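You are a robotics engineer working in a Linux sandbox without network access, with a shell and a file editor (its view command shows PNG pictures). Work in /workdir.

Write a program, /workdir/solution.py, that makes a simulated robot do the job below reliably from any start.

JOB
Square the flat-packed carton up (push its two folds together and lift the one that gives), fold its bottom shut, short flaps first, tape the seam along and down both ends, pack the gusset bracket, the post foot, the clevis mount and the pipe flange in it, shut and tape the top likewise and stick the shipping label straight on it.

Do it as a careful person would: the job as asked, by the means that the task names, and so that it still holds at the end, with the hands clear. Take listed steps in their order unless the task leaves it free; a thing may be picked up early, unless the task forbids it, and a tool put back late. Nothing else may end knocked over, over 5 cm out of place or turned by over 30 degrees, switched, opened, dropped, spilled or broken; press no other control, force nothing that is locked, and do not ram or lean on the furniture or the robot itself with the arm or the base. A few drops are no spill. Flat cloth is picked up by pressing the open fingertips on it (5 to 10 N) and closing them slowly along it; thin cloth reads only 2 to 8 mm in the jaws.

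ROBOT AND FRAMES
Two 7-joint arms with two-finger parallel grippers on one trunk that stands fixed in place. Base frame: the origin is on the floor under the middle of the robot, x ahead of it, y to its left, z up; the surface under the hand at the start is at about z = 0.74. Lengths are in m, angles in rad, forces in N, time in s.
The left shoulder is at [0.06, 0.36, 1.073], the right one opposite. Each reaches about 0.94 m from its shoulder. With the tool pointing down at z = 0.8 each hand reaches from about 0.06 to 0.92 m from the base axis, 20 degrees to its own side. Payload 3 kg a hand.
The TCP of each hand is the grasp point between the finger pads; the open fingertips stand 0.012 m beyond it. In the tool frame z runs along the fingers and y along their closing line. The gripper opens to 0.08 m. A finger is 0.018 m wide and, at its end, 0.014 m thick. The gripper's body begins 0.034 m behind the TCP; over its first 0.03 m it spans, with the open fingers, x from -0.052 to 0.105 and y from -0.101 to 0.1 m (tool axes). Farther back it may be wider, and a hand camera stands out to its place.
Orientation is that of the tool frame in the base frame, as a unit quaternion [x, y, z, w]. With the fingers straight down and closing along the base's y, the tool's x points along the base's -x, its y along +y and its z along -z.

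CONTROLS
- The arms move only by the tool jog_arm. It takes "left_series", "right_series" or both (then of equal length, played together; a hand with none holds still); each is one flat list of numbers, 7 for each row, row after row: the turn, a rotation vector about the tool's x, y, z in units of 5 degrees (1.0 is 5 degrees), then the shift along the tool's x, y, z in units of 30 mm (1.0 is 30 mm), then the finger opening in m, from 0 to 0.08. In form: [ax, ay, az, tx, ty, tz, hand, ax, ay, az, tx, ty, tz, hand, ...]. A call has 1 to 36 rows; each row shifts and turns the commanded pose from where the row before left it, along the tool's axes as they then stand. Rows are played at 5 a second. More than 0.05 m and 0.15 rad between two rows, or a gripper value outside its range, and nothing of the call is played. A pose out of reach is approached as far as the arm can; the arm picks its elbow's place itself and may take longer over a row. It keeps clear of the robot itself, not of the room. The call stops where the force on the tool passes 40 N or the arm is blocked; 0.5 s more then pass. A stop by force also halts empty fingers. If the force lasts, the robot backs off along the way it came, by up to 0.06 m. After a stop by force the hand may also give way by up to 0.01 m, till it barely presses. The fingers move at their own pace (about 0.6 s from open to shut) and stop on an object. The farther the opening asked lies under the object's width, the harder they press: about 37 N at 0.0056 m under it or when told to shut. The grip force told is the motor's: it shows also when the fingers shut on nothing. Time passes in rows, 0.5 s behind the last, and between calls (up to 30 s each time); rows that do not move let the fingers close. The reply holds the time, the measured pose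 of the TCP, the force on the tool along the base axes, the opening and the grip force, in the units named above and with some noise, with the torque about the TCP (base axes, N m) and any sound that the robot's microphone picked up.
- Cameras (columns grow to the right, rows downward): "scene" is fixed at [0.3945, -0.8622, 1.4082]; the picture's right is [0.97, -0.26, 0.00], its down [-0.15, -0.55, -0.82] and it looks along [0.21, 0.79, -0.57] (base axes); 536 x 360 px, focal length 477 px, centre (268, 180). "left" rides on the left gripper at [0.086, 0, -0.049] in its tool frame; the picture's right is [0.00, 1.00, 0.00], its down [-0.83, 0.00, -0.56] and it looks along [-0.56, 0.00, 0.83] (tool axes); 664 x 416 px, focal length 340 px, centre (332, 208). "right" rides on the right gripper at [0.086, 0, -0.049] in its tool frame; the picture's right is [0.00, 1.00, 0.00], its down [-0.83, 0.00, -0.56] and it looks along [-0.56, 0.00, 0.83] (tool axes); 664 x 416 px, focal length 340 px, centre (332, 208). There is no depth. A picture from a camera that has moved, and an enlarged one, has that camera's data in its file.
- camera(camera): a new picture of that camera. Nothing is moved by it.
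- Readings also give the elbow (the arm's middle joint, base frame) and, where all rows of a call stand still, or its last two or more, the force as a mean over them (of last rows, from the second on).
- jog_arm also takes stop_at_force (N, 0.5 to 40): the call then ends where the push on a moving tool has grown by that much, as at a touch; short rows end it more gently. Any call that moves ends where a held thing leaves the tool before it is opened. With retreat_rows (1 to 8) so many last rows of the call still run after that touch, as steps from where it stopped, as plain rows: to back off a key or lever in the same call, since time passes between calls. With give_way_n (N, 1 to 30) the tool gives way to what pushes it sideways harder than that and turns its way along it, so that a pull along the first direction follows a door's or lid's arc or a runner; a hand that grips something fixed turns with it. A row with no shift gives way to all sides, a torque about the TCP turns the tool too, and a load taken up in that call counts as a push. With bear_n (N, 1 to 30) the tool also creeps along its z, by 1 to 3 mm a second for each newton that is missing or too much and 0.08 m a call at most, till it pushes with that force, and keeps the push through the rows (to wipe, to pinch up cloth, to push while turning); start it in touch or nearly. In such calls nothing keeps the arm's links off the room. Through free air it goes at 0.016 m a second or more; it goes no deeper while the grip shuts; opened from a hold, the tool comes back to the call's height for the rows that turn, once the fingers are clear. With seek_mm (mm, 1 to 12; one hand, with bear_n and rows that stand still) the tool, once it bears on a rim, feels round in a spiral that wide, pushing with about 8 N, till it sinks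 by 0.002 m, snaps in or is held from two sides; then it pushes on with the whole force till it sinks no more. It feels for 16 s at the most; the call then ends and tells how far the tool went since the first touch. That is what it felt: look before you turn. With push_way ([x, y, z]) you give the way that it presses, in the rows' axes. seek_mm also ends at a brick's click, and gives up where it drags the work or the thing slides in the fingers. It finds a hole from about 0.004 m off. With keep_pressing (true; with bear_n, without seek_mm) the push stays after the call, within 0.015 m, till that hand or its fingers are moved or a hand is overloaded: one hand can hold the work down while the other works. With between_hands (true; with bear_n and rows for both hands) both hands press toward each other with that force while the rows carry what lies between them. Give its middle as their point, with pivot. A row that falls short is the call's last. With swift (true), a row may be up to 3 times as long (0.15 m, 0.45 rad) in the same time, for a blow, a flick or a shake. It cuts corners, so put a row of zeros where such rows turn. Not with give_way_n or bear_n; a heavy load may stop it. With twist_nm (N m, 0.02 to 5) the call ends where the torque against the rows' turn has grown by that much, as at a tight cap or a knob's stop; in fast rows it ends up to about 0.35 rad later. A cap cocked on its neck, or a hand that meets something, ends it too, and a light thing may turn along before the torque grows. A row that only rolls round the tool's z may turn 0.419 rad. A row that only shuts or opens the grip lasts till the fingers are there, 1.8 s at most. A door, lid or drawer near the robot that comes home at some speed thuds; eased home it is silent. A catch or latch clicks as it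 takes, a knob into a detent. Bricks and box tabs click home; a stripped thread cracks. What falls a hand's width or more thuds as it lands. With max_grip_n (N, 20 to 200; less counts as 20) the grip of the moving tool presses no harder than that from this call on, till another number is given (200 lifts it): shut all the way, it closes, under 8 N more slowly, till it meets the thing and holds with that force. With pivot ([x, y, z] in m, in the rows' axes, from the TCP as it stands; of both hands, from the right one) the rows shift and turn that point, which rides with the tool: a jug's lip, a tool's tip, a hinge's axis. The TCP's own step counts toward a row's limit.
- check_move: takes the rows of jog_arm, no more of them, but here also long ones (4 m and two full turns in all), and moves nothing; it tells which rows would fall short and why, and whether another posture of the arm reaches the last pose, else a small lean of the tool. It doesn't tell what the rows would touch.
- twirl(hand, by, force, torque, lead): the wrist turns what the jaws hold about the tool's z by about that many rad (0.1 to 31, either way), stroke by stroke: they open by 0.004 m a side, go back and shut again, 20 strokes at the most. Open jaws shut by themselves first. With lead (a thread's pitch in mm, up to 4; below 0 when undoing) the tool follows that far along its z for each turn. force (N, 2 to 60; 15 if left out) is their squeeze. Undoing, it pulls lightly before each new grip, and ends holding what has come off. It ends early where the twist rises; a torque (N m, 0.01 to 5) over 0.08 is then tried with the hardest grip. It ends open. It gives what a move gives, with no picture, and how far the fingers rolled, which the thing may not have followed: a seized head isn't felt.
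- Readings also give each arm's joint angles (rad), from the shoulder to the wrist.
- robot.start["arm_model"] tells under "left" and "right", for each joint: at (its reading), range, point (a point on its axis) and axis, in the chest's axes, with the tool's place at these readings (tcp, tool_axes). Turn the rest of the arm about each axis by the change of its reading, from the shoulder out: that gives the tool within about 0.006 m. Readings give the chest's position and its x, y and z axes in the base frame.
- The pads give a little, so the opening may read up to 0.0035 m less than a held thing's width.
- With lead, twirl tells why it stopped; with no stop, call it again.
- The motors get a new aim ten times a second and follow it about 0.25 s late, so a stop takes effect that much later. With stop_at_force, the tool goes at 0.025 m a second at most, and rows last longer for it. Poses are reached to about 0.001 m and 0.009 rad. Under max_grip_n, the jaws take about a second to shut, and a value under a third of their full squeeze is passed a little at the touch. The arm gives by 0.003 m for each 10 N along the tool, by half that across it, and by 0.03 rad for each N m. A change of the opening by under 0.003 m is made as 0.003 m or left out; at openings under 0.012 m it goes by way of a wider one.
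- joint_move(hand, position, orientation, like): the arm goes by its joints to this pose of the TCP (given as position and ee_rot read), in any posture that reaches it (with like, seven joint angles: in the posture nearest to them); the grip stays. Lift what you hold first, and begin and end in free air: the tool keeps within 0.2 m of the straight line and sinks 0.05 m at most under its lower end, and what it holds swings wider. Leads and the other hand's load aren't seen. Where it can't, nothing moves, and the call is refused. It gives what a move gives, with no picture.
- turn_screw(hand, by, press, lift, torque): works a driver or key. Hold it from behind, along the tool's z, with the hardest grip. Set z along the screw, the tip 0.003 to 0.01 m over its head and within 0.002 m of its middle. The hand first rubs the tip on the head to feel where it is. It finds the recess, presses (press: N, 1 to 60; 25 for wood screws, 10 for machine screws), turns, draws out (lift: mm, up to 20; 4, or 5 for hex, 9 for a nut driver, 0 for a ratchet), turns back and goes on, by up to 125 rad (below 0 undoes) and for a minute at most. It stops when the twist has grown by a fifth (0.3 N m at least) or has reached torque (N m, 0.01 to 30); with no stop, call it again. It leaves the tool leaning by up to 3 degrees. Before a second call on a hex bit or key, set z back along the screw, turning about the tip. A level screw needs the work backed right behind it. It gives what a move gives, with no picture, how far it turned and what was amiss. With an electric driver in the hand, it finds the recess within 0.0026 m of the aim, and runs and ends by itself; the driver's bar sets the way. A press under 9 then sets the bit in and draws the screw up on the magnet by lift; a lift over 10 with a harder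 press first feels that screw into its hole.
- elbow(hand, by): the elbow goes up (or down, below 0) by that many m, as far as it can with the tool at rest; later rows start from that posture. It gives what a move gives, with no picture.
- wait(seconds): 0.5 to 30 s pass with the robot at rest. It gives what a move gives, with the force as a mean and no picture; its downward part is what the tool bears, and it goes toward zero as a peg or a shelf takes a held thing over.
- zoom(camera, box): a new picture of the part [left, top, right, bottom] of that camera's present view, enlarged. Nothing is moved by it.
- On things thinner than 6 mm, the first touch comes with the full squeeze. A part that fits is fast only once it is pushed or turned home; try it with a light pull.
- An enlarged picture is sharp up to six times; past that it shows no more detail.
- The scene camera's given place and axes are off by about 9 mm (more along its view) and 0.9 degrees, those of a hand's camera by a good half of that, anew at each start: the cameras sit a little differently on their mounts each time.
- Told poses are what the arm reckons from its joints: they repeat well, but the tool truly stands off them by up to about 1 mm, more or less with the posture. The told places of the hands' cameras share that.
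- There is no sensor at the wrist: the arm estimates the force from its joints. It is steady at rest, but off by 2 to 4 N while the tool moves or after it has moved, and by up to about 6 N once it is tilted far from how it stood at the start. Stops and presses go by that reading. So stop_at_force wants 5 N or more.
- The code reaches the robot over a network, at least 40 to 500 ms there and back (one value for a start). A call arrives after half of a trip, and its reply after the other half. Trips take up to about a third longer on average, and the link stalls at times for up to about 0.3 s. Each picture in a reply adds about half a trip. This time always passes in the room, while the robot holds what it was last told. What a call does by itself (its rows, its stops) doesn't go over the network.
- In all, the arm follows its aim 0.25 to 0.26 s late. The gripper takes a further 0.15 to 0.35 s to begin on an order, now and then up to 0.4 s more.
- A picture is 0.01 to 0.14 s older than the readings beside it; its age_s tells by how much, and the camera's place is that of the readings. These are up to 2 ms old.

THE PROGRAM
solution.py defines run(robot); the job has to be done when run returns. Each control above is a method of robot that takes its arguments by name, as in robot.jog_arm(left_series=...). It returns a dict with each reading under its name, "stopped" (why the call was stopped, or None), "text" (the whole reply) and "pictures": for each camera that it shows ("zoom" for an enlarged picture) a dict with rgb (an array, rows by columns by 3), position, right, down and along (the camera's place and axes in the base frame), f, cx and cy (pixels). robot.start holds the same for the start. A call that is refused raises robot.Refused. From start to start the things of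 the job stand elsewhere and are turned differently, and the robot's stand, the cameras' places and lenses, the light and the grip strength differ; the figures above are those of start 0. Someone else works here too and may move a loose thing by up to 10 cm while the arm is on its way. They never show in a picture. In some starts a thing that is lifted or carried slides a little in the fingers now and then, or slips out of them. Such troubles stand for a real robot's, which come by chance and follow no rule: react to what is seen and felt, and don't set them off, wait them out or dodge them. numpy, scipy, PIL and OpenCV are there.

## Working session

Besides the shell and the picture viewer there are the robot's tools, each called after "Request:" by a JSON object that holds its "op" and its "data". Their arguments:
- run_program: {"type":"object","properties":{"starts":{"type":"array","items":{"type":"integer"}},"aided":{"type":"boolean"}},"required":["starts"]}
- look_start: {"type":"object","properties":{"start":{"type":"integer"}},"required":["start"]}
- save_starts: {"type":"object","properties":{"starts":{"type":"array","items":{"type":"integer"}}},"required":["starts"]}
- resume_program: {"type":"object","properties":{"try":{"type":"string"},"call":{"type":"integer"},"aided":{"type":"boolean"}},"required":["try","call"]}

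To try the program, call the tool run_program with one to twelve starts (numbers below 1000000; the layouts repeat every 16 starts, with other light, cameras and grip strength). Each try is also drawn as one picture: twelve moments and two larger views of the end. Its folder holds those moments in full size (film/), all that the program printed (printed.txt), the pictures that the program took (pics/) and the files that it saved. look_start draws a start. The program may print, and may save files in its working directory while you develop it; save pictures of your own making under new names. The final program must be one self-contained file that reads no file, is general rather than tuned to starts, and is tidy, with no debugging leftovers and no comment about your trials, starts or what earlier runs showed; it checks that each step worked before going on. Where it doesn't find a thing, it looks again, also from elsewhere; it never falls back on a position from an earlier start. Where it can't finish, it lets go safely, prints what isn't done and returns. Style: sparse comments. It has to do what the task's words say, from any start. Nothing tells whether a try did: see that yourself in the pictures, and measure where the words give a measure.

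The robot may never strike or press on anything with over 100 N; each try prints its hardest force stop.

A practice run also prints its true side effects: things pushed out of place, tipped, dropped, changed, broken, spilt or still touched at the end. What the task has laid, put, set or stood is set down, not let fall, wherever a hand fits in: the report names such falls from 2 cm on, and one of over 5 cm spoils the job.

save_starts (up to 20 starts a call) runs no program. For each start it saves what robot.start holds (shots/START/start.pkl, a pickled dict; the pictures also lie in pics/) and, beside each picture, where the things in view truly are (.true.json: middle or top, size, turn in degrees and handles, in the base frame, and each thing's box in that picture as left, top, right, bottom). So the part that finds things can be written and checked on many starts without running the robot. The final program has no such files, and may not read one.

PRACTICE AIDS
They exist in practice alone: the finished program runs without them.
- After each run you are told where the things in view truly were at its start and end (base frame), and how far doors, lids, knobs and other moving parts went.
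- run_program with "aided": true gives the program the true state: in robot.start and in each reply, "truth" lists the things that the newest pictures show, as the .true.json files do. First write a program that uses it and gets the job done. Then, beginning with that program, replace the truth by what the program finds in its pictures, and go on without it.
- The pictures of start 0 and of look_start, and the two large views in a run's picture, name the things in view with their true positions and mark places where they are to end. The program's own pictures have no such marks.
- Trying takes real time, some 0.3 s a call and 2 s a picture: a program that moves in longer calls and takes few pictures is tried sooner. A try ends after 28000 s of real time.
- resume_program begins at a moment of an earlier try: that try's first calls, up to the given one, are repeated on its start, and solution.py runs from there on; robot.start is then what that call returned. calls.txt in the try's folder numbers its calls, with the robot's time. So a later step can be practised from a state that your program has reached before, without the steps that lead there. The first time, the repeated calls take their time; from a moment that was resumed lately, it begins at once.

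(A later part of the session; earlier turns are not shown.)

View /workdir/tmp/scene0.png

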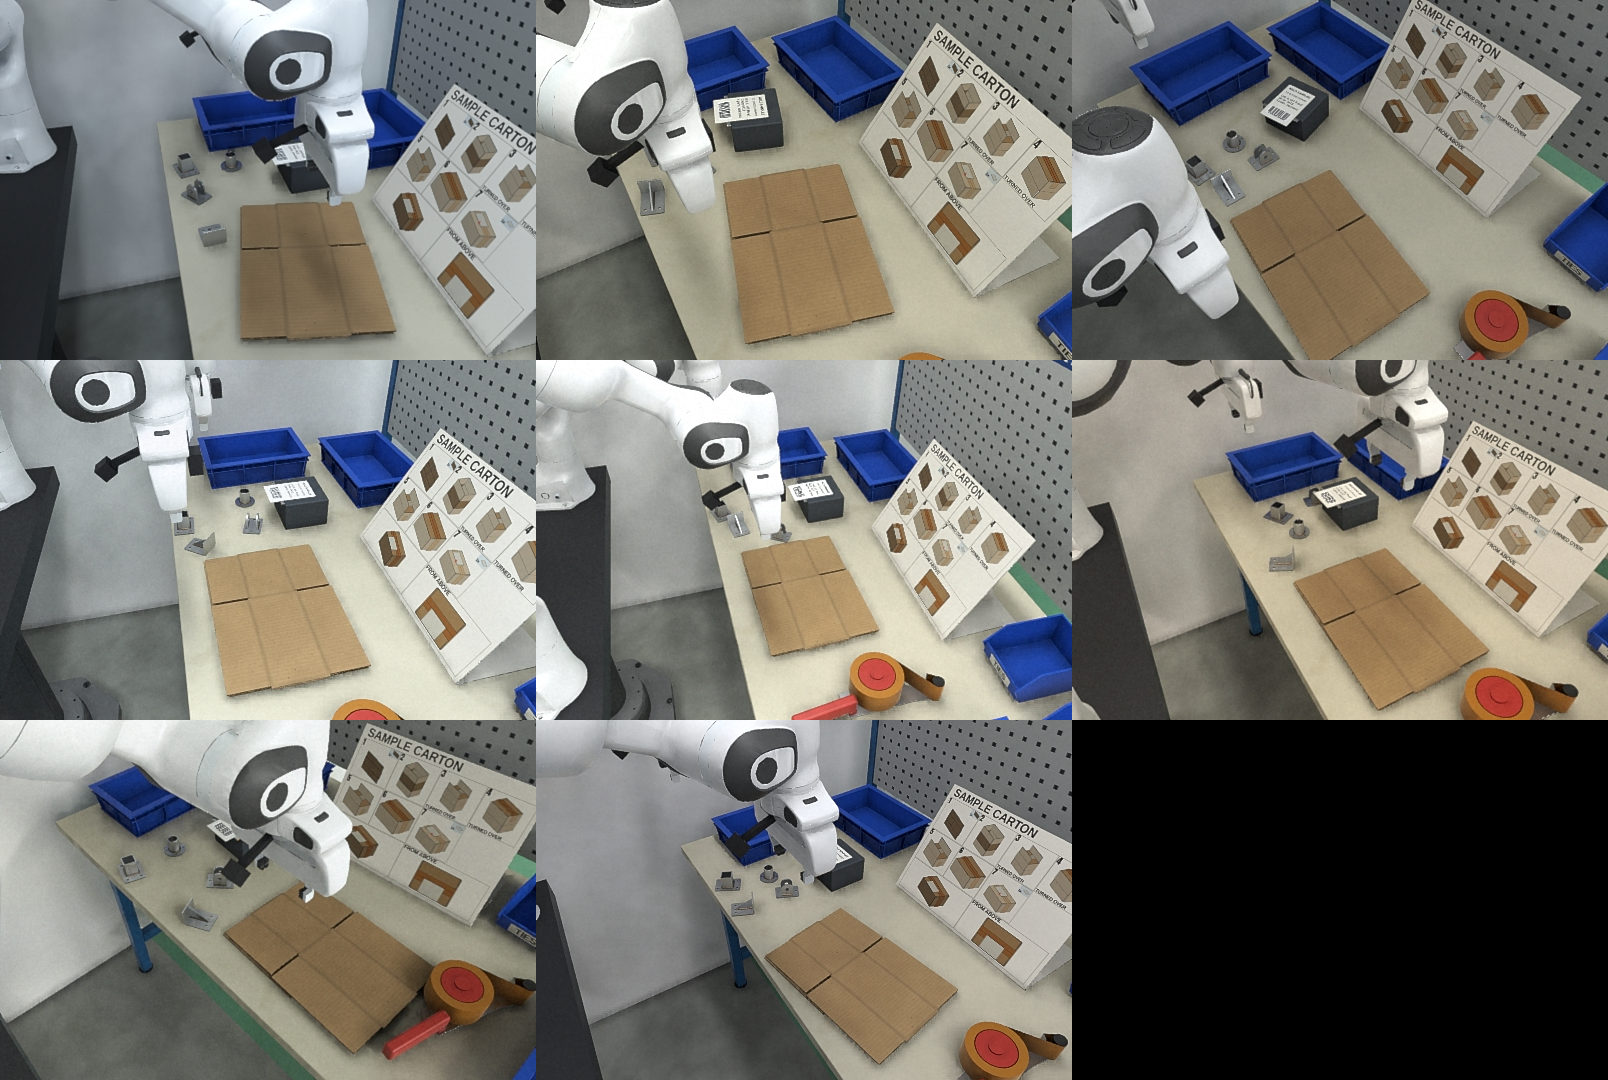

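View /workdir/tmp/scene1.png

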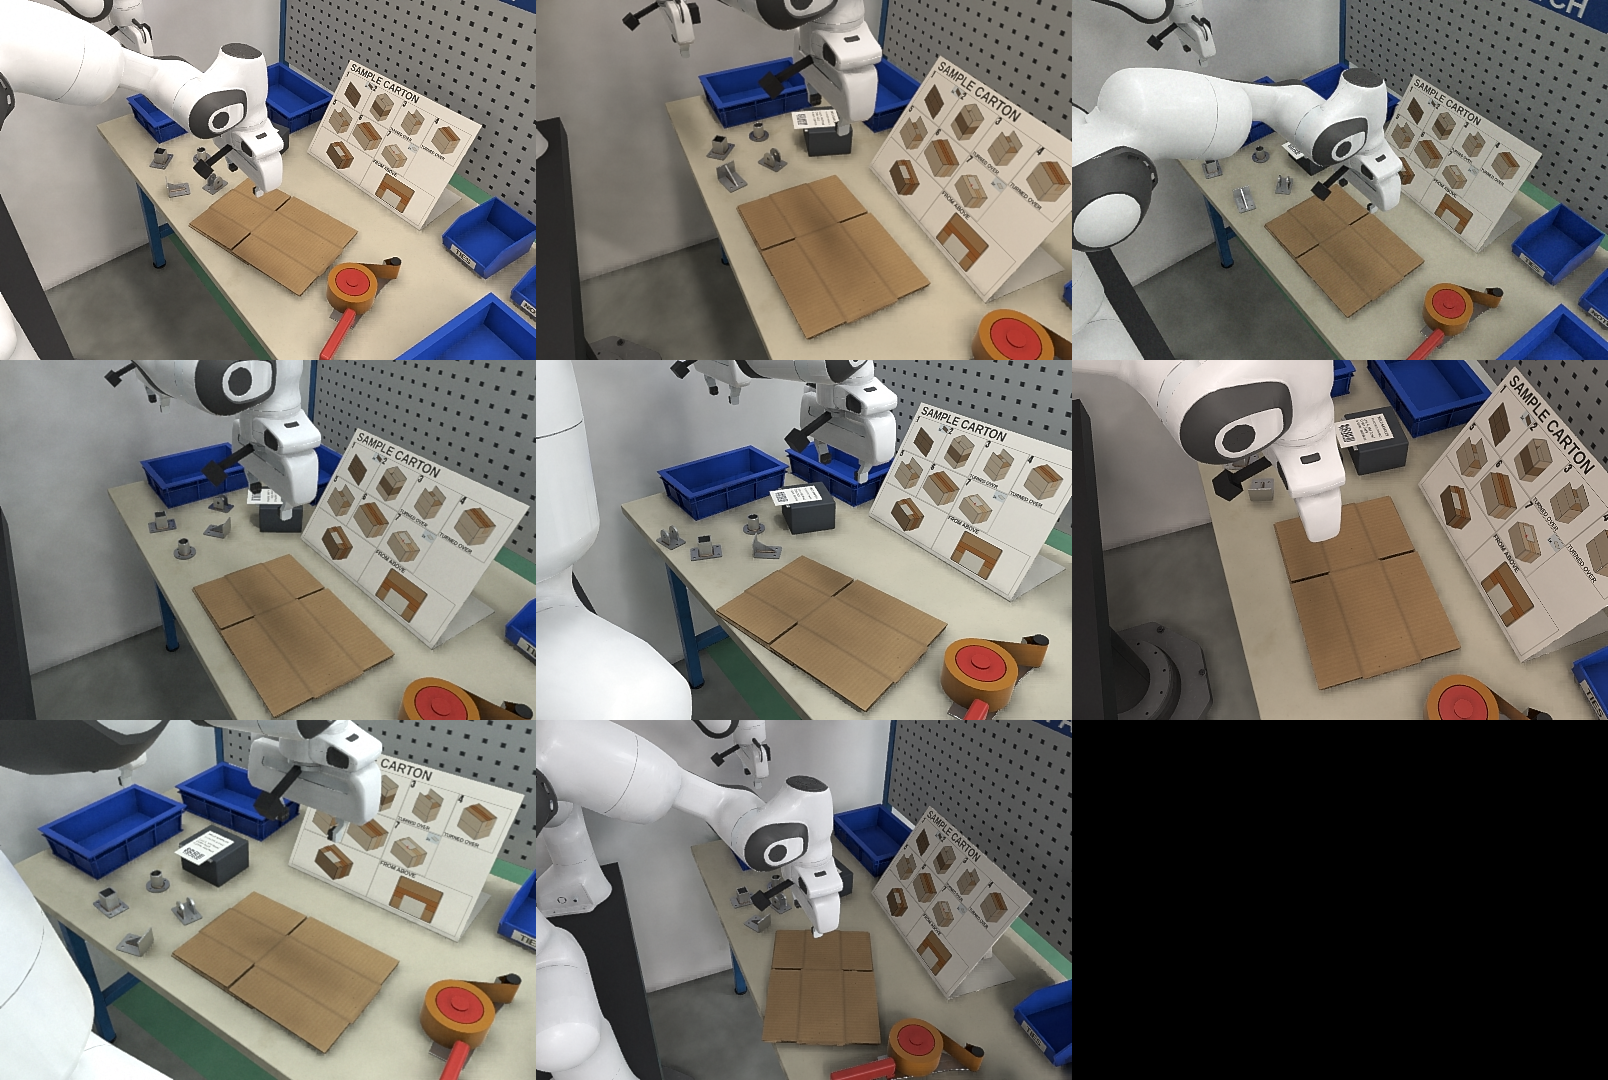

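```bash
cd /workdir; cat > lib0.py <<'E'
import numpy as np, cv2
from scipy.spatial.transform import Rotation as Rot
from PIL import Image
def unit(v):
    v=np.asarray(v,float); return v/np.linalg.norm(v)
def frame(z,y):
    z=unit(z); y=unit(np.asarray(y,float)-z*np.dot(y,z)); return np.column_stack([np.cross(y,z),y,z])
def rot(ax,deg): return Rot.from_rotvec(unit(ax)*np.radians(deg)).as_matrix()
DOWN=frame([0,0,-1],[0,1,0])
class Bot:
    def __init__(s,r):
        s.r=r; s.last=r.start; s.grip={h:r.start[h+'_opening'] for h in('left','right')}
        s.grip={h:min(.08,g) for h,g in s.grip.items()}
    def pose(s,h):
        return np.array(s.last[h+'_position']),Rot.from_quat(s.last[h+'_ee_rot']).as_matrix()
    def rows(s,h,path):
        p,R=s.pose(h); out=[]
        for q,Q,g in path:
            out+= list(Rot.from_matrix(R.T@Q).as_rotvec()/np.radians(5))+list(R.T@(q-p)/.03)+[g]
            p,R=q,Q
        return [float(x) for x in out]
    def line(s,p,R,q,Q,g,n):
        rv=Rot.from_matrix(R.T@Q).as_rotvec()
        return [(p+(q-p)*k/n,R@Rot.from_rotvec(rv*k/n).as_matrix(),g) for k in range(1,n+1)]
    def go(s,step=.04,turn=.13,kw={},**T):
        n=1;P={}
        for h,t in T.items():
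            p,R=s.pose(h); q=np.array(t[0],float) if t[0] is not None else p; Q=t[1] if len(t)>1 and t[1] is not None else R
            if len(t)>2: s.grip[h]=t[2]
            P[h]=(p,R,q,Q)
            n=max(n,int(np.ceil(np.linalg.norm(q-p)/step)),int(np.ceil(Rot.from_matrix(R.T@Q).magnitude()/turn)))
        paths={h:s.line(*P[h],s.grip[h],n) for h in P}
        return s.play(paths,**kw)
    def play(s,paths,**kw):
        n=len(next(iter(paths.values())))
        for i in range(0,n,36):
            s.last=s.r.jog_arm(**{h+'_series':s.rows(h,paths[h][i:i+36]) for h in paths},**kw)
            if s.last['stopped']: print('STOP',s.last['stopped']); break
        return s.last
    def show(s,tag=''):
        L=s.last
        print(tag,'t',L['time'],*[f"{h[0]}: p{L[h+'_position']} F{L[h+'_force']} o{L[h+'_opening']}" for h in('left','right')])
def cam_pose(eye,target,right):
    """tool pose that puts the hand camera at eye, looking at target"""
    a=unit(np.array(target)-np.array(eye)); r=unit(np.array(right,float)-a*np.dot(a,right)); d=np.cross(a,r)
    C=np.column_stack([r,d,a]); Ct=np.column_stack([[0,1,0],unit([-.8275,0,-.5614]),unit([-.5614,0,.8275])])
    R=C@Ct.T
    return np.array(eye)-R@np.array([.086,0,-.049]),R
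E
cat > tmp/e1.py <<'E'
def run(robot):
    b=Bot(robot)
    print([m for m in dir(robot) if not m.startswith('_')])
    p,R=cam_pose([.62,-.19,1.1],[.92,-.19,.9],[0,-1,0])
    b.go(right=([.55,-.3,1.05],DOWN))
    print(b.last['text']); print(list(b.last.keys()), list(b.last['pictures'].keys()))
    r=robot.camera(camera='scene')
    robot.zoom(camera='scene',box=[290,60,500,250])
    robot.zoom(camera='scene',box=[320,70,420,160])
    robot.zoom(camera='scene',box=[380,90,490,200])
    robot.zoom(camera='scene',box=[310,130,430,240])
    robot.zoom(camera='scene',box=[290,240,430,360])
    p,R=cam_pose([.55,-.56,1.10],[.68,-.56,.76],[0,1,0])
    b.go(right=(p,R)); b.show()
    r=robot.camera(camera='right'); print(r['text']); print(r.get('truth'))
    robot.zoom(camera='right',box=[200,50,470,300])
    b.go(right=([.70,-.56,.93],DOWN)); b.show()
    r=robot.camera(camera='right')
    b.go(right=([.70,-.56,1.05],DOWN)); b.show()
    p,R=cam_pose([.60,-.19,1.05],[.92,-.19,.88],[0,1,0])
    b.go(right=([.6,-.19,1.1],rot([0,1,0],-30)@DOWN)); b.show()
    r=robot.camera(camera='right')
E
cat lib0.py tmp/e1.py > solution.py
```

```text
(no output)
```

Request:
{"op": "run_program", "data": {"starts": [8], "aided": true}}

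```text
start 8: the program ran to its end; ended at 10 s after 15 calls; force stops 0; side effects: none; picture: runs/003_start8/film.png
truly, at the start (base frame, m): flat-packed carton middle [0.679, -0.186, 0.742], turned -74.0 degrees; gusset bracket middle [0.573, 0.014, 0.759], turned -21.0 degrees; flat-packed carton inside top [0.636, -0.198, 0.818], turned -74.0 degrees; post foot middle [0.592, 0.158, 0.759], turned 40.0 degrees; clevis mount middle [0.666, -0.028, 0.759], turned -165.0 degrees; pipe flange middle [0.695, 0.098, 0.758], turned 47.0 degrees; shipping label middle [0.843, 0.016, 0.815], turned -68.0 degrees; flat-packed carton back bottom flap middle [0.634, -0.355, 0.751], turned to 0.0 degrees (shut 90.0, open 0.0); flat-packed carton front bottom flap middle [0.593, -0.21, 0.742], turned to 0.0 degrees (shut 90.0, open 0.0); flat-packed carton back wall middle [0.72, -0.331, 0.751], turned to 178.0 degrees (shut 90.0, open 0.0); flat-packed carton left bottom flap middle [0.589, -0.18, 0.748], turned to 0.0 degrees (shut 90.0, open 0.0); flat-packed carton left wall middle [0.671, -0.157, 0.748], turned to 2.0 degrees (shut 90.0, open 0.0); small crate middle [0.76, 0.33, 0.777], turned 1.0 degrees; flat-packed carton back top flap middle [0.805, -0.306, 0.751], turned to 0.0 degrees (shut 90.0, open 0.0); flat-packed carton front top flap middle [0.765, -0.162, 0.742], turned to 0.0 degrees (shut 90.0, open 0.0); red tape gun middle [0.694, -0.546, 0.769], turned 23.0 degrees
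truly, at the end (base frame, m): flat-packed carton middle [0.679, -0.186, 0.742], turned -74.0 degrees; gusset bracket middle [0.573, 0.014, 0.759], turned -21.0 degrees; flat-packed carton inside top [0.636, -0.198, 0.818], turned -74.0 degrees; post foot middle [0.592, 0.158, 0.759], turned 40.0 degrees; clevis mount middle [0.666, -0.028, 0.759], turned -165.0 degrees; pipe flange middle [0.695, 0.098, 0.758], turned 47.0 degrees; shipping label middle [0.843, 0.016, 0.815], turned -68.0 degrees; small crate middle [0.76, 0.33, 0.777], turned 1.0 degrees; flat-packed carton left bottom flap middle [0.589, -0.18, 0.748], turned to 0.0 degrees (shut 90.0, open 0.0); flat-packed carton front bottom flap middle [0.593, -0.21, 0.742], turned to 0.0 degrees (shut 90.0, open 0.0); flat-packed carton left wall middle [0.671, -0.157, 0.748], turned to 2.0 degrees (shut 90.0, open 0.0); flat-packed carton left top flap middle [0.753, -0.134, 0.748], turned to 0.0 degrees (shut 90.0, open 0.0); flat-packed carton back bottom flap middle [0.634, -0.355, 0.751], turned to 0.0 degrees (shut 90.0, open 0.0); flat-packed carton front top flap middle [0.765, -0.162, 0.742], turned to 0.0 degrees (shut 90.0, open 0.0); flat-packed carton back wall middle [0.72, -0.331, 0.751], turned to 178.0 degrees (shut 90.0, open 0.0); flat-packed carton right bottom flap middle [0.646, -0.383, 0.744], turned to -0.0 degrees (shut 90.0, open 0.0)
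truly, parts that move: flat-packed carton back bottom flap turns from 90 (shut) to 0 (open) degrees: 0 at the start, 0 to 0 on the way, 0 at the end; flat-packed carton front bottom flap turns from 90 (shut) to 0 (open) degrees: 0 at the start, 0 to 0 on the way, 0 at the end; flat-packed carton back wall turns from 90 (shut) to 0 (open) degrees: 178 at the start, 178 to 178 on the way, 178 at the end; flat-packed carton left bottom flap turns from 90 (shut) to 0 (open) degrees: 0 at the start, 0 to 0 on the way, 0 at the end; flat-packed carton left wall turns from 90 (shut) to 0 (open) degrees: 2 at the start, 2 to 2 on the way, 2 at the end; flat-packed carton back top flap turns from 90 (shut) to 0 (open) degrees: 0 at the start, 0 to 0 on the way, 0 at the end; flat-packed carton front top flap turns from 90 (shut) to 0 (open) degrees: 0 at the start, 0 to 0 on the way, 0 at the end; flat-packed carton left top flap turns from 90 (shut) to 0 (open) degrees: 0 at the start, 0 to 0 on the way, 0 at the end
044, 0.038], 'yaw': -165.0, 'tilt': 0, 'foot_top_z': [0.74, 0.778]}, {'name': 'pipe flange', 'centre': [0.695, 0.098, 0.758], 'size': [0.054, 0.054, 0.036], 'yaw': 47.0, 'tilt': 0, 'foot_top_z': [0.74, 0.776]}, {'name': 'shipping label', 'centre': [0.843, 0.016, 0.815], 'size': [0.076, 0.114, 0.0], 'yaw': -68.0, 'tilt': 0, 'foot_top_z': [0.814, 0.816]}, {'name': 'red tape gun', 'centre': [0.694, -0.546, 0.769], 'size': [0.307, 0.125, 0.058], 'yaw': 23.0, 'tilt': 0, 'foot_top_z': [0.74, 0.798], 'handles': [[0.614, -0.598, 0.769]]}, {'name': 'small crate', 'centre': [0.76, 0.33, 0.777], 'size': [0.3, 0.2, 0.075], 'yaw': 1.0, 'tilt': 0, 'foot_top_z': [0.74, 0.815]}, {'name': 'flat-packed carton right bottom flap', 'centre': [0.646, -0.383, 0.744], 'handles': [[0.611,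 -0.368, 0.744]], 'moves': 'turns', 'axis': [-0.27, 0.96, -0.03], 'pivot': [0.683, -0.372, 0.744], 'now': -0.0, 'shut_open': [90.0, 0.0]}, {'name': 'flat-packed carton back bottom flap', 'centre': [0.634, -0.355, 0.751], 'handles': [[0.615, -0.395, 0.751]], 'moves': 'turns', 'axis': [0.27, -0.96, 0.0], 'pivot': [0.671, -0.344, 0.751], 'now': 0.0, 'shut_open': [90.0, 0.0]}, {'name': 'flat-packed carton right wall', 'centre': [0.728, -0.36, 0.744], 'moves': 'turns', 'axis': [-0.96, -0.27, 0.0], 'pivot': [0.707, -0.287, 0.743], 'now': 2.0, 'shut_open': [90.0, 0.0]}, {'name': 'flat-packed carton back wall', 'centre': [0.72, -0.331, 0.751], 'moves': 'turns', 'axis': [-0.96, -0.27, 0.0], 'pivot': [0.748, -0.432, 0.749], 'now': 178.0, 'shut_open': [90.0, 0.0]}, {'name': 'small crate', 'centre': [0.78, -0.815, 0.777], 'size': [0.3, 0.2, 0.075], 'yaw': -2.0, 'tilt': 0, 'foot_top_z': [0.74, 0.815]}, {'name': 'flat-packed carton right top flap', 'centre': [0.81, -0.336, 0.744], 'handles': [[0.838, -0.328, 0.744]], 'moves': 'turns', 'axis': [0.27, -0.96, 0.03], 'pivot': [0.773, -0.347, 0.744], 'now': -0.0, 'shut_open': [90.0, 0.0]}, {'name': 'flat-packed carton back top flap', 'centre': [0.805, -0.306, 0.751], 'handles': [[0.834, -0.298, 0.751]], 'moves': 'turns', 'axis': [-0.27, 0.96, 0.0], 'pivot': [0.768, -0.317, 0.751], 'now': 0.0, 'shut_open': [90.0, 0.0]}]
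 t 5.8 l: p[0.5989, 0.2492, 1.0351] F[-0.2, 0.0, 0.3] o0.0799 r: p[0.6995, -0.5603, 0.9303] F[-1.8, -0.8, -0.6] o0.0799
 t 7.2 l: p[0.5992, 0.2489, 1.035] F[0.3, 0.0, 0.7] o0.0799 r: p[0.7006, -0.5601, 1.0494] F[0.0, -0.7, 0.8] o0.0799
 t 9.9 l: p[0.5991, 0.2489, 1.035] F[0.3, 0.0, 0.8] o0.0799 r: p[0.6011, -0.1896, 1.1012] F[-1.3, -0.2, 1.1] o0.0799
```

```bash
cd /workdir; ls runs/003_start8 runs/003_start8/*/; cut -c1-400 runs/003_start8/printed.txt | head -50; cat runs/003_start8/calls.txt | cut -c1-200
```

```text
runs/003_start8:
calls.txt
film
film.png
pics
printed.txt
solution.py

runs/003_start8/film/:
00_0s.png
01_0s.png
02_1s.png
03_1s.png
04_1s.png
05_1s.png
06_7s.png
07_7s.png
08_7s.png
09_7s.png
10_10s.png
11_10s.png

runs/003_start8/pics/:
000_left.json
000_left.png
000_right.json
000_right.png
000_scene.json
000_scene.png
002_scene.json
002_scene.png
003_zoom.json
003_zoom.png
004_zoom.json
004_zoom.png
005_zoom.json
005_zoom.png
006_zoom.json
006_zoom.png
007_zoom.json
007_zoom.png
009_right.json
009_right.png
010_zoom.json
010_zoom.png
012_right.json
012_right.png
016_right.json
016_right.png
['Refused', 'start']
time: 1.0
left_position: [0.5992, 0.249, 1.0349]
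left_ee_rot: [0.0, 1.0, 0.0, 0.0]
left_force: [-0.1, -0.7, -0.6]
left_moment: [0.09, -0.06, 0.21]
left_opening: 0.0799
left_finger_force: 0.1
left_joint angles: [0.12, 0.045, 0.084, 2.11, -0.003, 0.988, 0.204]
left_elbow: [0.1549, 0.3421, 1.385]
right_position: [0.5498, -0.3005, 1.0497]
right_ee_rot: [0.0, 1.0, 0.0, 0.001]
right_force: [0.2, -2.1, -0.7]
right_moment: [0.33, -0.17, -0.08]
right_opening: 0.0799
right_finger_force: 0.0
right_joint angles: [0.103, -0.14, 0.017, 2.288, 0.002, 0.991, 0.12]
right_elbow: [0.0982, -0.3551, 1.3969]
right joints allow a turn about the tool's z of: [1.92, -3.84]
chest position: [0.0003, 0.0, 1.0731]
chest axes: [[1.0, 0.0, -0.0002], [0.0, 1.0, 0.0001], [0.0002, -0.0001, 1.0]]
['stopped', 'text', 'time', 'left_position', 'left_ee_rot', 'left_force', 'left_moment', 'left_opening', 'left_finger_force', 'left_joint angles', 'left_elbow', 'right_position', 'right_ee_rot', 'right_force', 'right_moment', 'right_opening', 'right_finger_force', 'right_joint angles', 'right_elbow', "right joints allow a turn about the tool's z of", 'chest position', 'chest axes', 'truth', 'pictu
 t 4.1 l: p[0.5989, 0.2493, 1.0352] F[0.0, -0.5, 0.1] o0.0799 r: p[0.6226, -0.5601, 1.0326] F[1.1, 0.9, 0.4] o0.0799
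taken
[{'name': 'flat-packed carton', 'centre': [0.679, -0.186, 0.742], 'size': [0.21, 0.101, 0.004], 'yaw': -74.0, 'tilt': 0, 'foot_top_z': [0.74, 0.743]}, {'name': 'gusset bracket', 'centre': [0.573, 0.014, 0.759], 'size': [0.06, 0.048, 0.038], 'yaw': -21.0, 'tilt': 0, 'foot_top_z': [0.74, 0.778]}, {'name': 'flat-packed carton inside', 'top': [0.636, -0.198, 0.818], 'size': [0.198, 0.138], 'yaw': -74.
 t 5.8 l: p[0.5989, 0.2492, 1.0351] F[-0.2, 0.0, 0.3] o0.0799 r: p[0.6995, -0.5603, 0.9303] F[-1.8, -0.8, -0.6] o0.0799
 t 7.2 l: p[0.5992, 0.2489, 1.035] F[0.3, 0.0, 0.7] o0.0799 r: p[0.7006, -0.5601, 1.0494] F[0.0, -0.7, 0.8] o0.0799
 t 9.9 l: p[0.5991, 0.2489, 1.035] F[0.3, 0.0, 0.8] o0.0799 r: p[0.6011, -0.1896, 1.1012] F[-1.3, -0.2, 1.1] o0.0799
1 1.0 s jog_arm
2 1.1 s camera
3 1.3 s zoom
4 1.4 s zoom
5 1.6 s zoom
6 1.8 s zoom
7 2.0 s zoom
8 4.1 s jog_arm
9 4.2 s camera
10 4.4 s zoom
11 5.8 s jog_arm
12 6.0 s camera
13 7.2 s jog_arm
14 9.9 s jog_arm
15 10.0 s camera
```

```bash
cd /workdir; cat > m.py <<'E'
#!/usr/bin/env python3
"""m.py out cols scale files... : montage"""
import sys
from PIL import Image, ImageDraw
out,cols,sc=sys.argv[1],int(sys.argv[2]),float(sys.argv[3])
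fs=sys.argv[4:]
ims=[Image.open(f).convert('RGB') for f in fs]
ims=[i.resize((int(i.width*sc),int(i.height*sc)),Image.LANCZOS) for i in ims]
w=max(i.width for i in ims);h=max(i.height for i in ims)
M=Image.new('RGB',(w*cols,h*((len(ims)+cols-1)//cols)))
for k,i in enumerate(ims):
    ImageDraw.Draw(i).text((3,3),fs[k].split('/')[-1][:-4],fill=(255,255,0))
    M.paste(i,(k%cols*w,k//cols*h))
M.save(out); print(M.size)
E
chmod +x m.py; cd runs/003_start8/pics; cat 003_zoom.json; ../../../m.py /workdir/tmp/a.png 2 1 003_zoom.png 004_zoom.png 005_zoom.png 006_zoom.png;  ../../../m.py /workdir/tmp/b.png 2 1 007_zoom.png 009_right.png 010_zoom.png 012_right.png 016_right.png
```

```text
{"position": [0.1806, -0.9528, 1.6696], "right": [0.814, -0.5809, 0.0], "down": [-0.3905, -0.5472, -0.7404], "along": [0.43, 0.6026, -0.6722], "f": 937.0, "cx": 28.2, "cy": 227.4, "age_s": 0.022}(1072, 720)
(1328, 1248)
```

View /workdir/tmp/a.png

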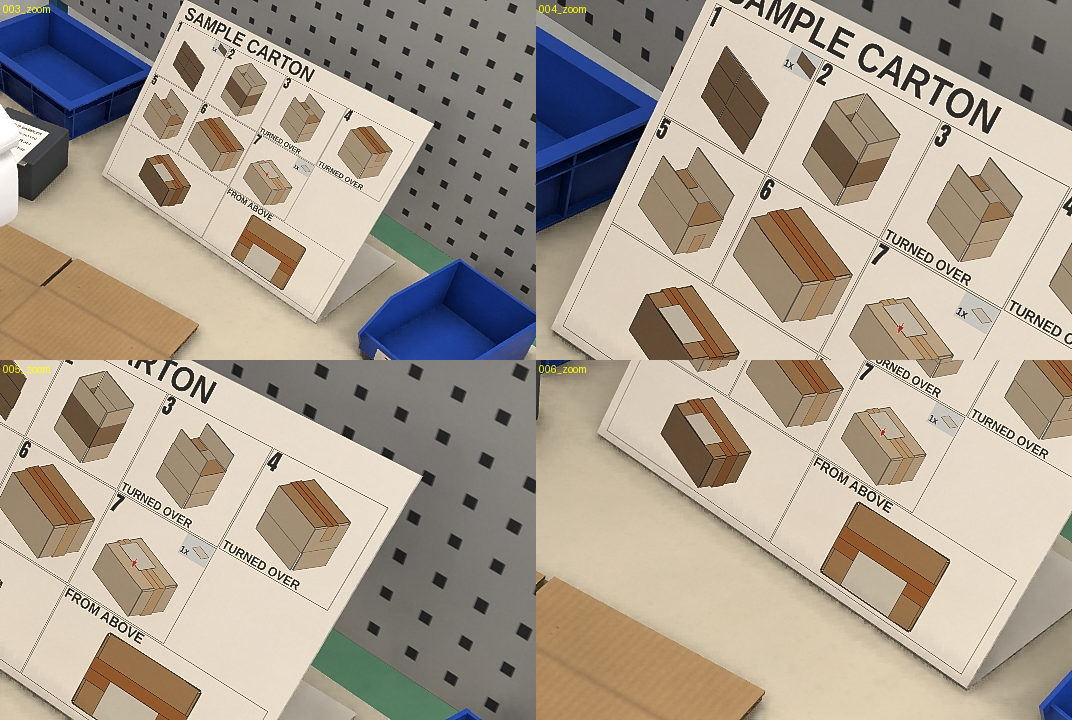

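View /workdir/tmp/b.png

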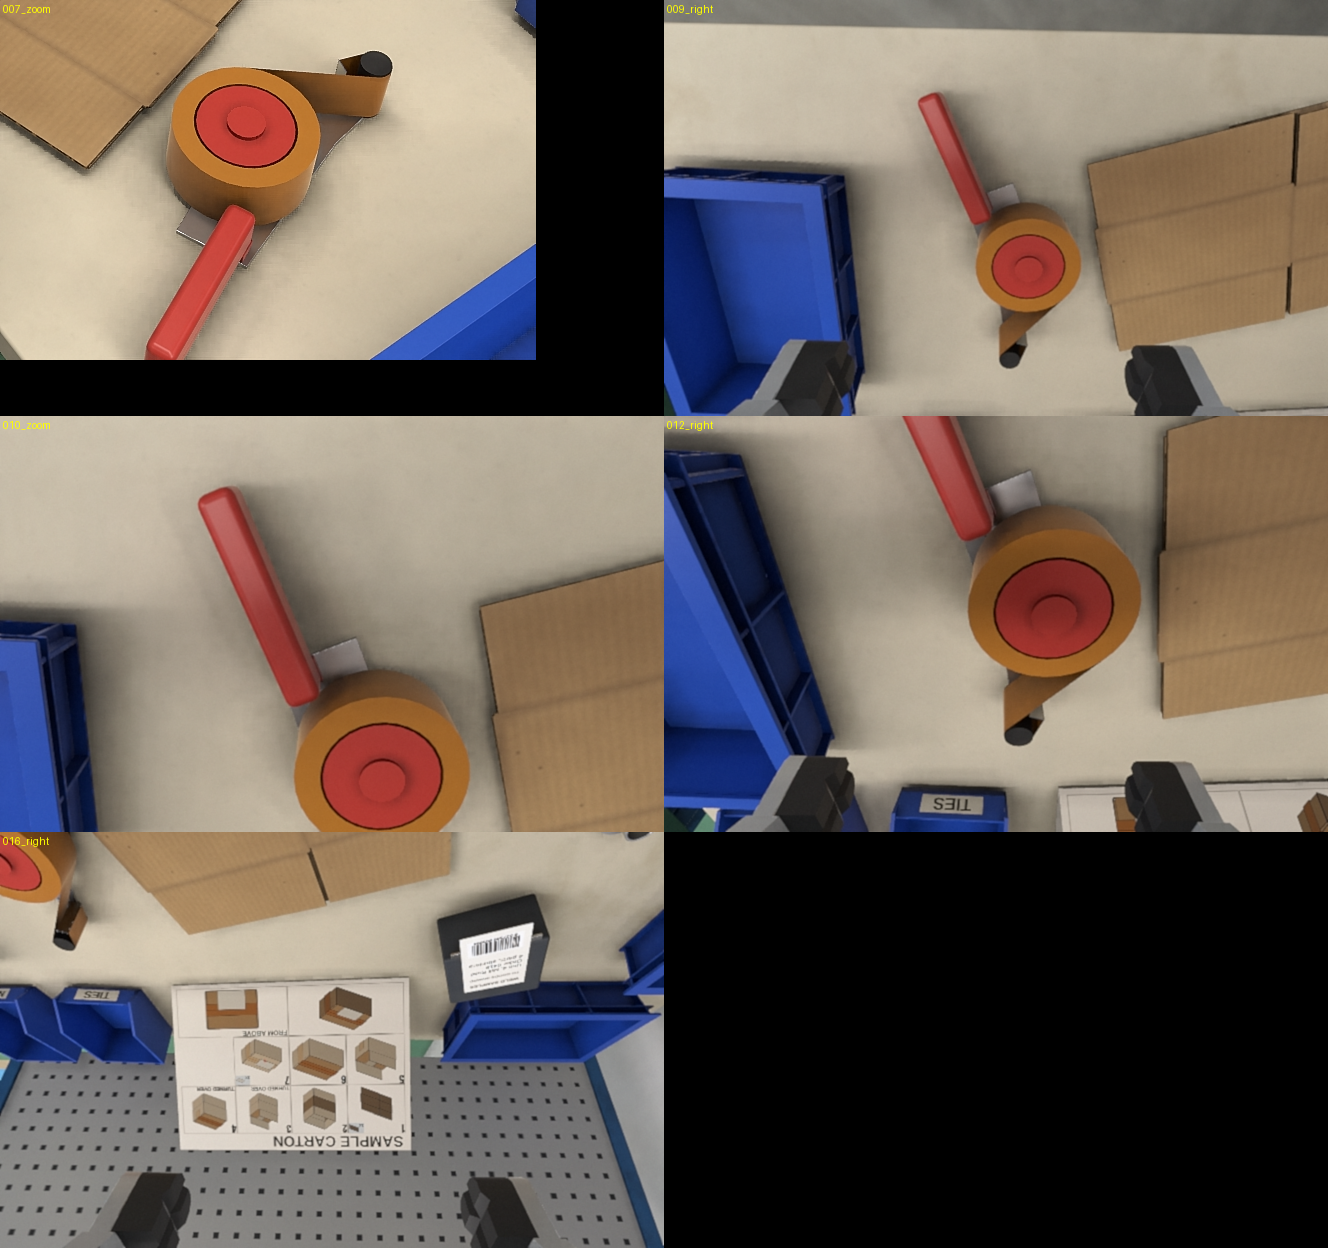

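```bash
cd /workdir; cat >> lib0.py <<'E'
def proj(pic,P):
    d=np.asarray(P,float)-pic['position']; z=d@pic['along']
    return np.stack([pic['cx']+pic['f']*(d@pic['right'])/z,pic['cy']+pic['f']*(d@pic['down'])/z],-1)
def zoom_at(robot,cam,pic,P,size):
    u,v=proj(pic,P); z=(np.array(P)-pic['position'])@pic['along']; h=size*pic['f']/z/2; H,W=pic['rgb'].shape[:2]; w=h*W/H
    return robot.zoom(camera=cam,box=[int(max(0,u-w)),int(max(0,v-h)),int(min(W,u+w)),int(min(H,v+h))])
E
cat > tmp/e1.py <<'E'
def run(robot):
    b=Bot(robot)
    b.go(right=([.68,-.19,1.02],rot([0,1,0],-10)@DOWN),left=([.70,.1,1.0],rot([0,0,1],20)@DOWN)); b.show()
    pic=robot.camera(camera='right')['pictures']['right']
    zoom_at(robot,'right',pic,[.98,-.22,.85],.3)
    pic=robot.camera(camera='left')['pictures']['left']
    zoom_at(robot,'left',pic,[.843,.016,.815],.16)
    tip=np.array([.835,-.51,.769])
    b.go(left=([.6,.3,1.05],DOWN))
    for eye,rt in [([.80,-.50,1.0],[0,1,0]),([.78,-.35,.95],[1,.3,0]),([.68,-.65,.95],[-1,1,0]),([.84,-.66,.96],[-1,0,0])]:
        p,R=cam_pose(eye,tip,rt)
        b.go(right=([.7,-.5,1.05],R)); b.go(right=(p,R)); b.show()
        pic=robot.camera(camera='right')['pictures']['right']
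        zoom_at(robot,'right',pic,tip,.11)
        b.go(right=([.7,-.5,1.05],R))
E
cat lib0.py tmp/e1.py > solution.py
```

```text
(no output)
```

Request:
{"op": "run_program", "data": {"starts": [8]}}

```text
start 8: the program ran to its end; ended at 33 s after 26 calls; force stops 0; side effects: none; picture: runs/004_start8/film.png
truly, at the start (base frame, m): flat-packed carton middle [0.679, -0.186, 0.742], turned -74.0 degrees; gusset bracket middle [0.573, 0.014, 0.759], turned -21.0 degrees; flat-packed carton inside top [0.636, -0.198, 0.818], turned -74.0 degrees; post foot middle [0.592, 0.158, 0.759], turned 40.0 degrees; clevis mount middle [0.666, -0.028, 0.759], turned -165.0 degrees; pipe flange middle [0.695, 0.098, 0.758], turned 47.0 degrees; shipping label middle [0.843, 0.016, 0.815], turned -68.0 degrees; flat-packed carton back bottom flap middle [0.634, -0.355, 0.751], turned to 0.0 degrees (shut 90.0, open 0.0); flat-packed carton front bottom flap middle [0.593, -0.21, 0.742], turned to 0.0 degrees (shut 90.0, open 0.0); flat-packed carton back wall middle [0.72, -0.331, 0.751], turned to 178.0 degrees (shut 90.0, open 0.0); flat-packed carton left bottom flap middle [0.589, -0.18, 0.748], turned to 0.0 degrees (shut 90.0, open 0.0); flat-packed carton left wall middle [0.671, -0.157, 0.748], turned to 2.0 degrees (shut 90.0, open 0.0); small crate middle [0.76, 0.33, 0.777], turned 1.0 degrees; flat-packed carton back top flap middle [0.805, -0.306, 0.751], turned to 0.0 degrees (shut 90.0, open 0.0); flat-packed carton front top flap middle [0.765, -0.162, 0.742], turned to 0.0 degrees (shut 90.0, open 0.0); red tape gun middle [0.694, -0.546, 0.769], turned 23.0 degrees
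truly, at the end (base frame, m): flat-packed carton middle [0.679, -0.186, 0.742], turned -74.0 degrees; gusset bracket middle [0.573, 0.014, 0.759], turned -21.0 degrees; flat-packed carton inside top [0.636, -0.198, 0.818], turned -74.0 degrees; post foot middle [0.592, 0.158, 0.759], turned 40.0 degrees; clevis mount middle [0.666, -0.028, 0.759], turned -165.0 degrees; pipe flange middle [0.695, 0.098, 0.758], turned 47.0 degrees; shipping label middle [0.843, 0.016, 0.815], turned -68.0 degrees; red tape gun middle [0.694, -0.546, 0.769], turned 23.0 degrees; small crate middle [0.76, 0.33, 0.777], turned 1.0 degrees; flat-packed carton right bottom flap middle [0.646, -0.383, 0.744], turned to -0.0 degrees (shut 90.0, open 0.0); flat-packed carton right wall middle [0.728, -0.36, 0.744], turned to 2.0 degrees (shut 90.0, open 0.0); flat-packed carton back bottom flap middle [0.634, -0.355, 0.751], turned to 0.0 degrees (shut 90.0, open 0.0); flat-packed carton back wall middle [0.72, -0.331, 0.751], turned to 178.0 degrees (shut 90.0, open 0.0); flat-packed carton right top flap middle [0.81, -0.336, 0.744], turned to -0.0 degrees (shut 90.0, open 0.0); flat-packed carton back top flap middle [0.805, -0.306, 0.751], turned to 0.0 degrees (shut 90.0, open 0.0); small crate middle [0.78, -0.815, 0.777], turned -2.0 degrees
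truly, parts that move: flat-packed carton back bottom flap turns from 90 (shut) to 0 (open) degrees: 0 at the start, 0 to 0 on the way, 0 at the end; flat-packed carton front bottom flap turns from 90 (shut) to 0 (open) degrees: 0 at the start, 0 to 0 on the way, 0 at the end; flat-packed carton back wall turns from 90 (shut) to 0 (open) degrees: 178 at the start, 178 to 178 on the way, 178 at the end; flat-packed carton left bottom flap turns from 90 (shut) to 0 (open) degrees: 0 at the start, 0 to 0 on the way, 0 at the end; flat-packed carton left wall turns from 90 (shut) to 0 (open) degrees: 2 at the start, 2 to 2 on the way, 2 at the end; flat-packed carton back top flap turns from 90 (shut) to 0 (open) degrees: 0 at the start, 0 to 0 on the way, 0 at the end; flat-packed carton front top flap turns from 90 (shut) to 0 (open) degrees: 0 at the start, 0 to 0 on the way, 0 at the end; flat-packed carton left top flap turns from 90 (shut) to 0 (open) degrees: 0 at the start, 0 to 0 on the way, 0 at the end
 t 1.6 l: p[0.6999, 0.1001, 1.0] F[0.9, -0.2, 1.6] o0.0799 r: p[0.6799, -0.1896, 1.0201] F[-1.0, 0.0, 1.3] o0.0799
 t 7.7 l: p[0.6007, 0.3006, 1.0493] F[1.4, -0.2, 0.7] o0.0799 r: p[0.7395, -0.5023, 1.0151] F[1.0, -0.9, -0.6] o0.0799
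 t 15.2 l: p[0.6004, 0.3005, 1.0495] F[0.2, 0.0, 1.0] o0.0799 r: p[0.8086, -0.4386, 0.9144] F[-1.3, 0.3, -0.4] o0.0799
 t 23.9 l: p[0.6006, 0.3006, 1.0494] F[-0.2, -0.3, 1.5] o0.0799 r: p[0.75, -0.5846, 0.9265] F[-1.8, -0.2, 1.2] o0.0799
 t 30.0 l: p[0.601, 0.3003, 1.0493] F[0.2, -0.2, 1.0] o0.0799 r: p[0.83, -0.5673, 0.9234] F[-0.9, 0.6, 0.0] o0.0799
```

```bash
cd /workdir/runs/004_start8/pics; ls *.png | tr '\n' ' '; Z=($(ls *zoom.png)); python3 -c "
from PIL import Image
Image.open('${Z[0]}').rotate(180).save('/workdir/tmp/p.png')"; ../../../m.py /workdir/tmp/a.png 2 1 /workdir/tmp/p.png ${Z[@]:1}
```

```text
000_left.png 000_right.png 000_scene.png 002_right.png 003_zoom.png 004_left.png 005_zoom.png 010_right.png 011_zoom.png 016_right.png 017_zoom.png 022_right.png 023_zoom.png 028_right.png 029_zoom.png (1328, 1248)
```

View /workdir/tmp/a.png

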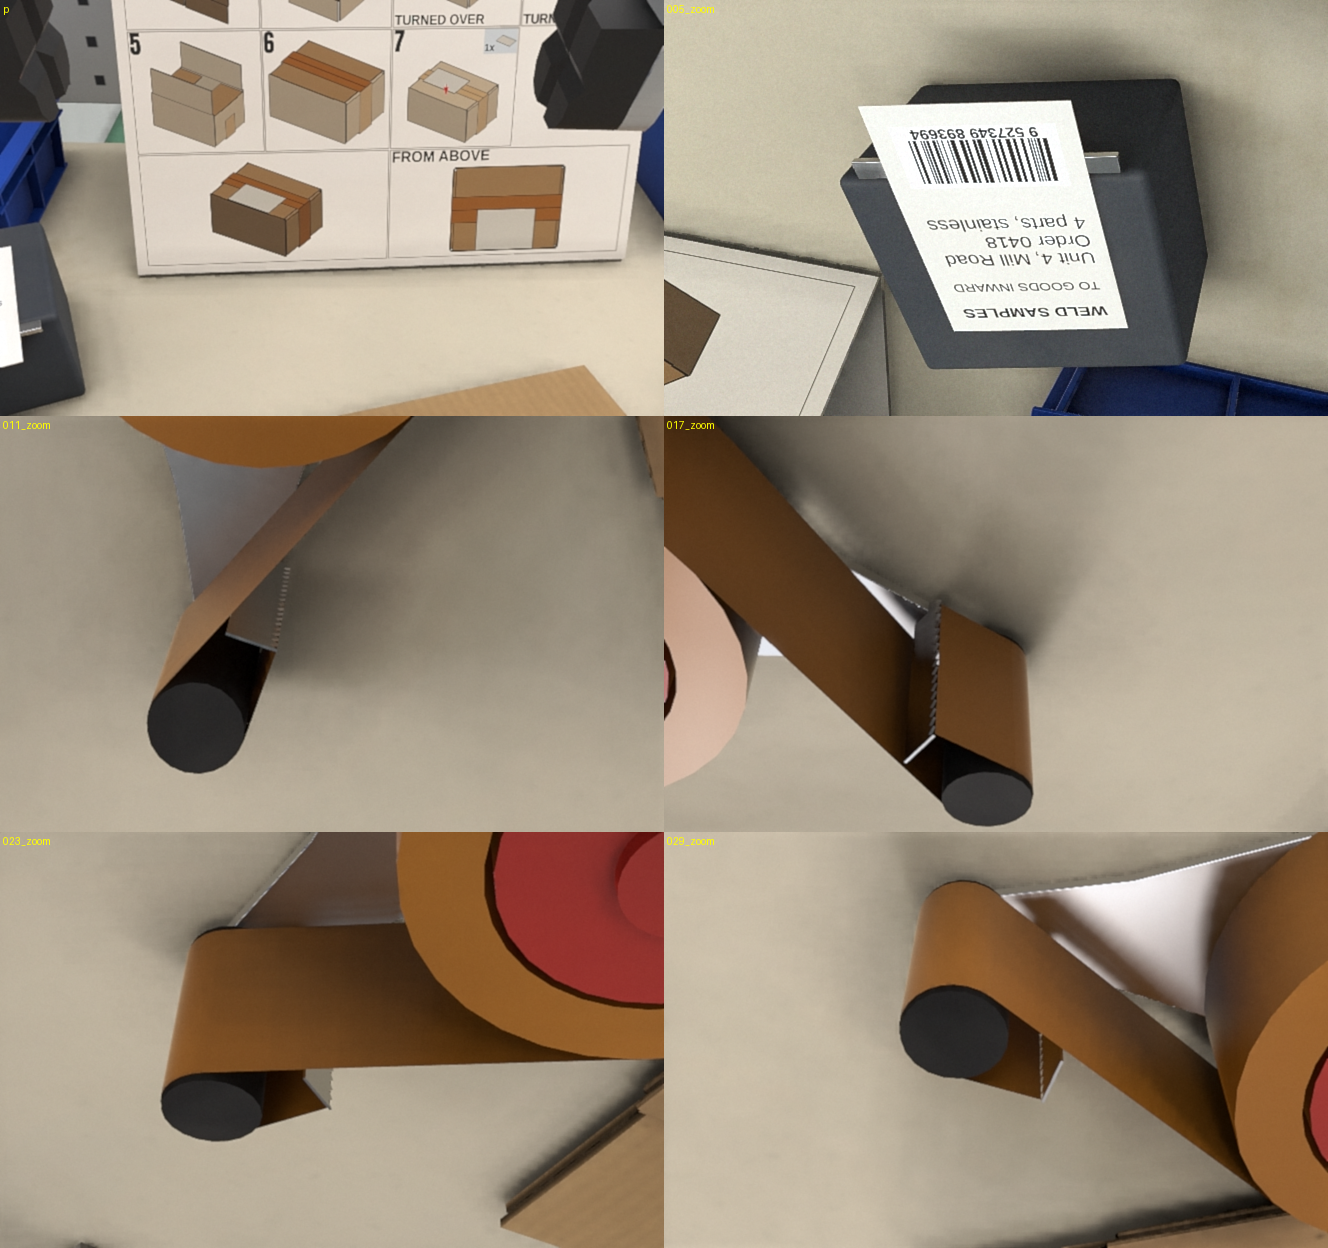

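```bash
cd /workdir; pip list 2>/dev/null | head -30; which gcc g++ cc; cat >> lib0.py <<'E'
def T(reply):
    return {t['name'].replace('flat-packed carton','C').strip():t for t in reply.get('truth',[])}
def ang(reply):
    t=T(reply); s=''
    if 'C' in t: s+=f"C{t['C']['centre']} yaw {t['C']['yaw']} tilt {t['C']['tilt']} "
    for n in sorted(t):
        if 'now' in t[n]: s+=''.join(w[0] if w not in('bottom',) else 'B' for w in n.split()[1:3])+f":{t[n]['now']:.0f} "
    return s
def yawed(deg): return rot([0,0,1],deg)@DOWN
E
cat > tmp/e1.py <<'E'
def run(robot):
    b=Bot(robot)
    RL=yawed(-90); RR=rot([1,0,0],15)@yawed(-90)
    x=.64; zt=.7545
    b.go(left=([x,-.052,.95],RL,.05),right=([x,-.447,.95],RR,.05)); b.show()
    b.go(left=([x,-.052,.78],RL),right=([x,-.447,.78],RR)); b.show()
    b.go(left=([x,-.055,zt],RL),right=([x,-.447,zt+.002],RR),step=.008); b.show()
    print(ang(robot.camera(camera='scene')))
    robot.camera(camera='right')
    b.go(right=([x,-.427,zt+.002],RR),step=.003,kw=dict(stop_at_force=8)); b.show(); print(ang(b.last))
    p0,_=b.pose('right')
    for a in range(10,111,10):
        p,R=b.pose('right')
        path=[(p0+np.array([0,.15*(1-np.cos(np.radians(k)))+.002,.15*np.sin(np.radians(k))]),RR,.05) for k in np.linspace(a-10,a,6)[1:]]
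        b.play({'right':path}); b.show(a); print(ang(b.last))
        if a in(30,60): print(ang(robot.camera(camera='scene')))
        if a==70: break
    b.go(right=(b.pose('right')[0]+[0,-.06,-.0],RR),step=.005); b.show(); print(ang(robot.camera(camera='scene')))
    b.go(right=(b.pose('right')[0]+[0,-.1,.05],RR),step=.02); b.show(); print(ang(robot.camera(camera='scene')))
E
cat lib0.py tmp/e1.py > solution.py
```

```text
which: no gcc in (/usr/local/sbin:/usr/local/bin:/usr/sbin:/usr/bin:/sbin:/bin)
which: no g++ in (/usr/local/sbin:/usr/local/bin:/usr/sbin:/usr/bin:/sbin:/bin)
which: no cc in (/usr/local/sbin:/usr/local/bin:/usr/sbin:/usr/bin:/sbin:/bin)
```

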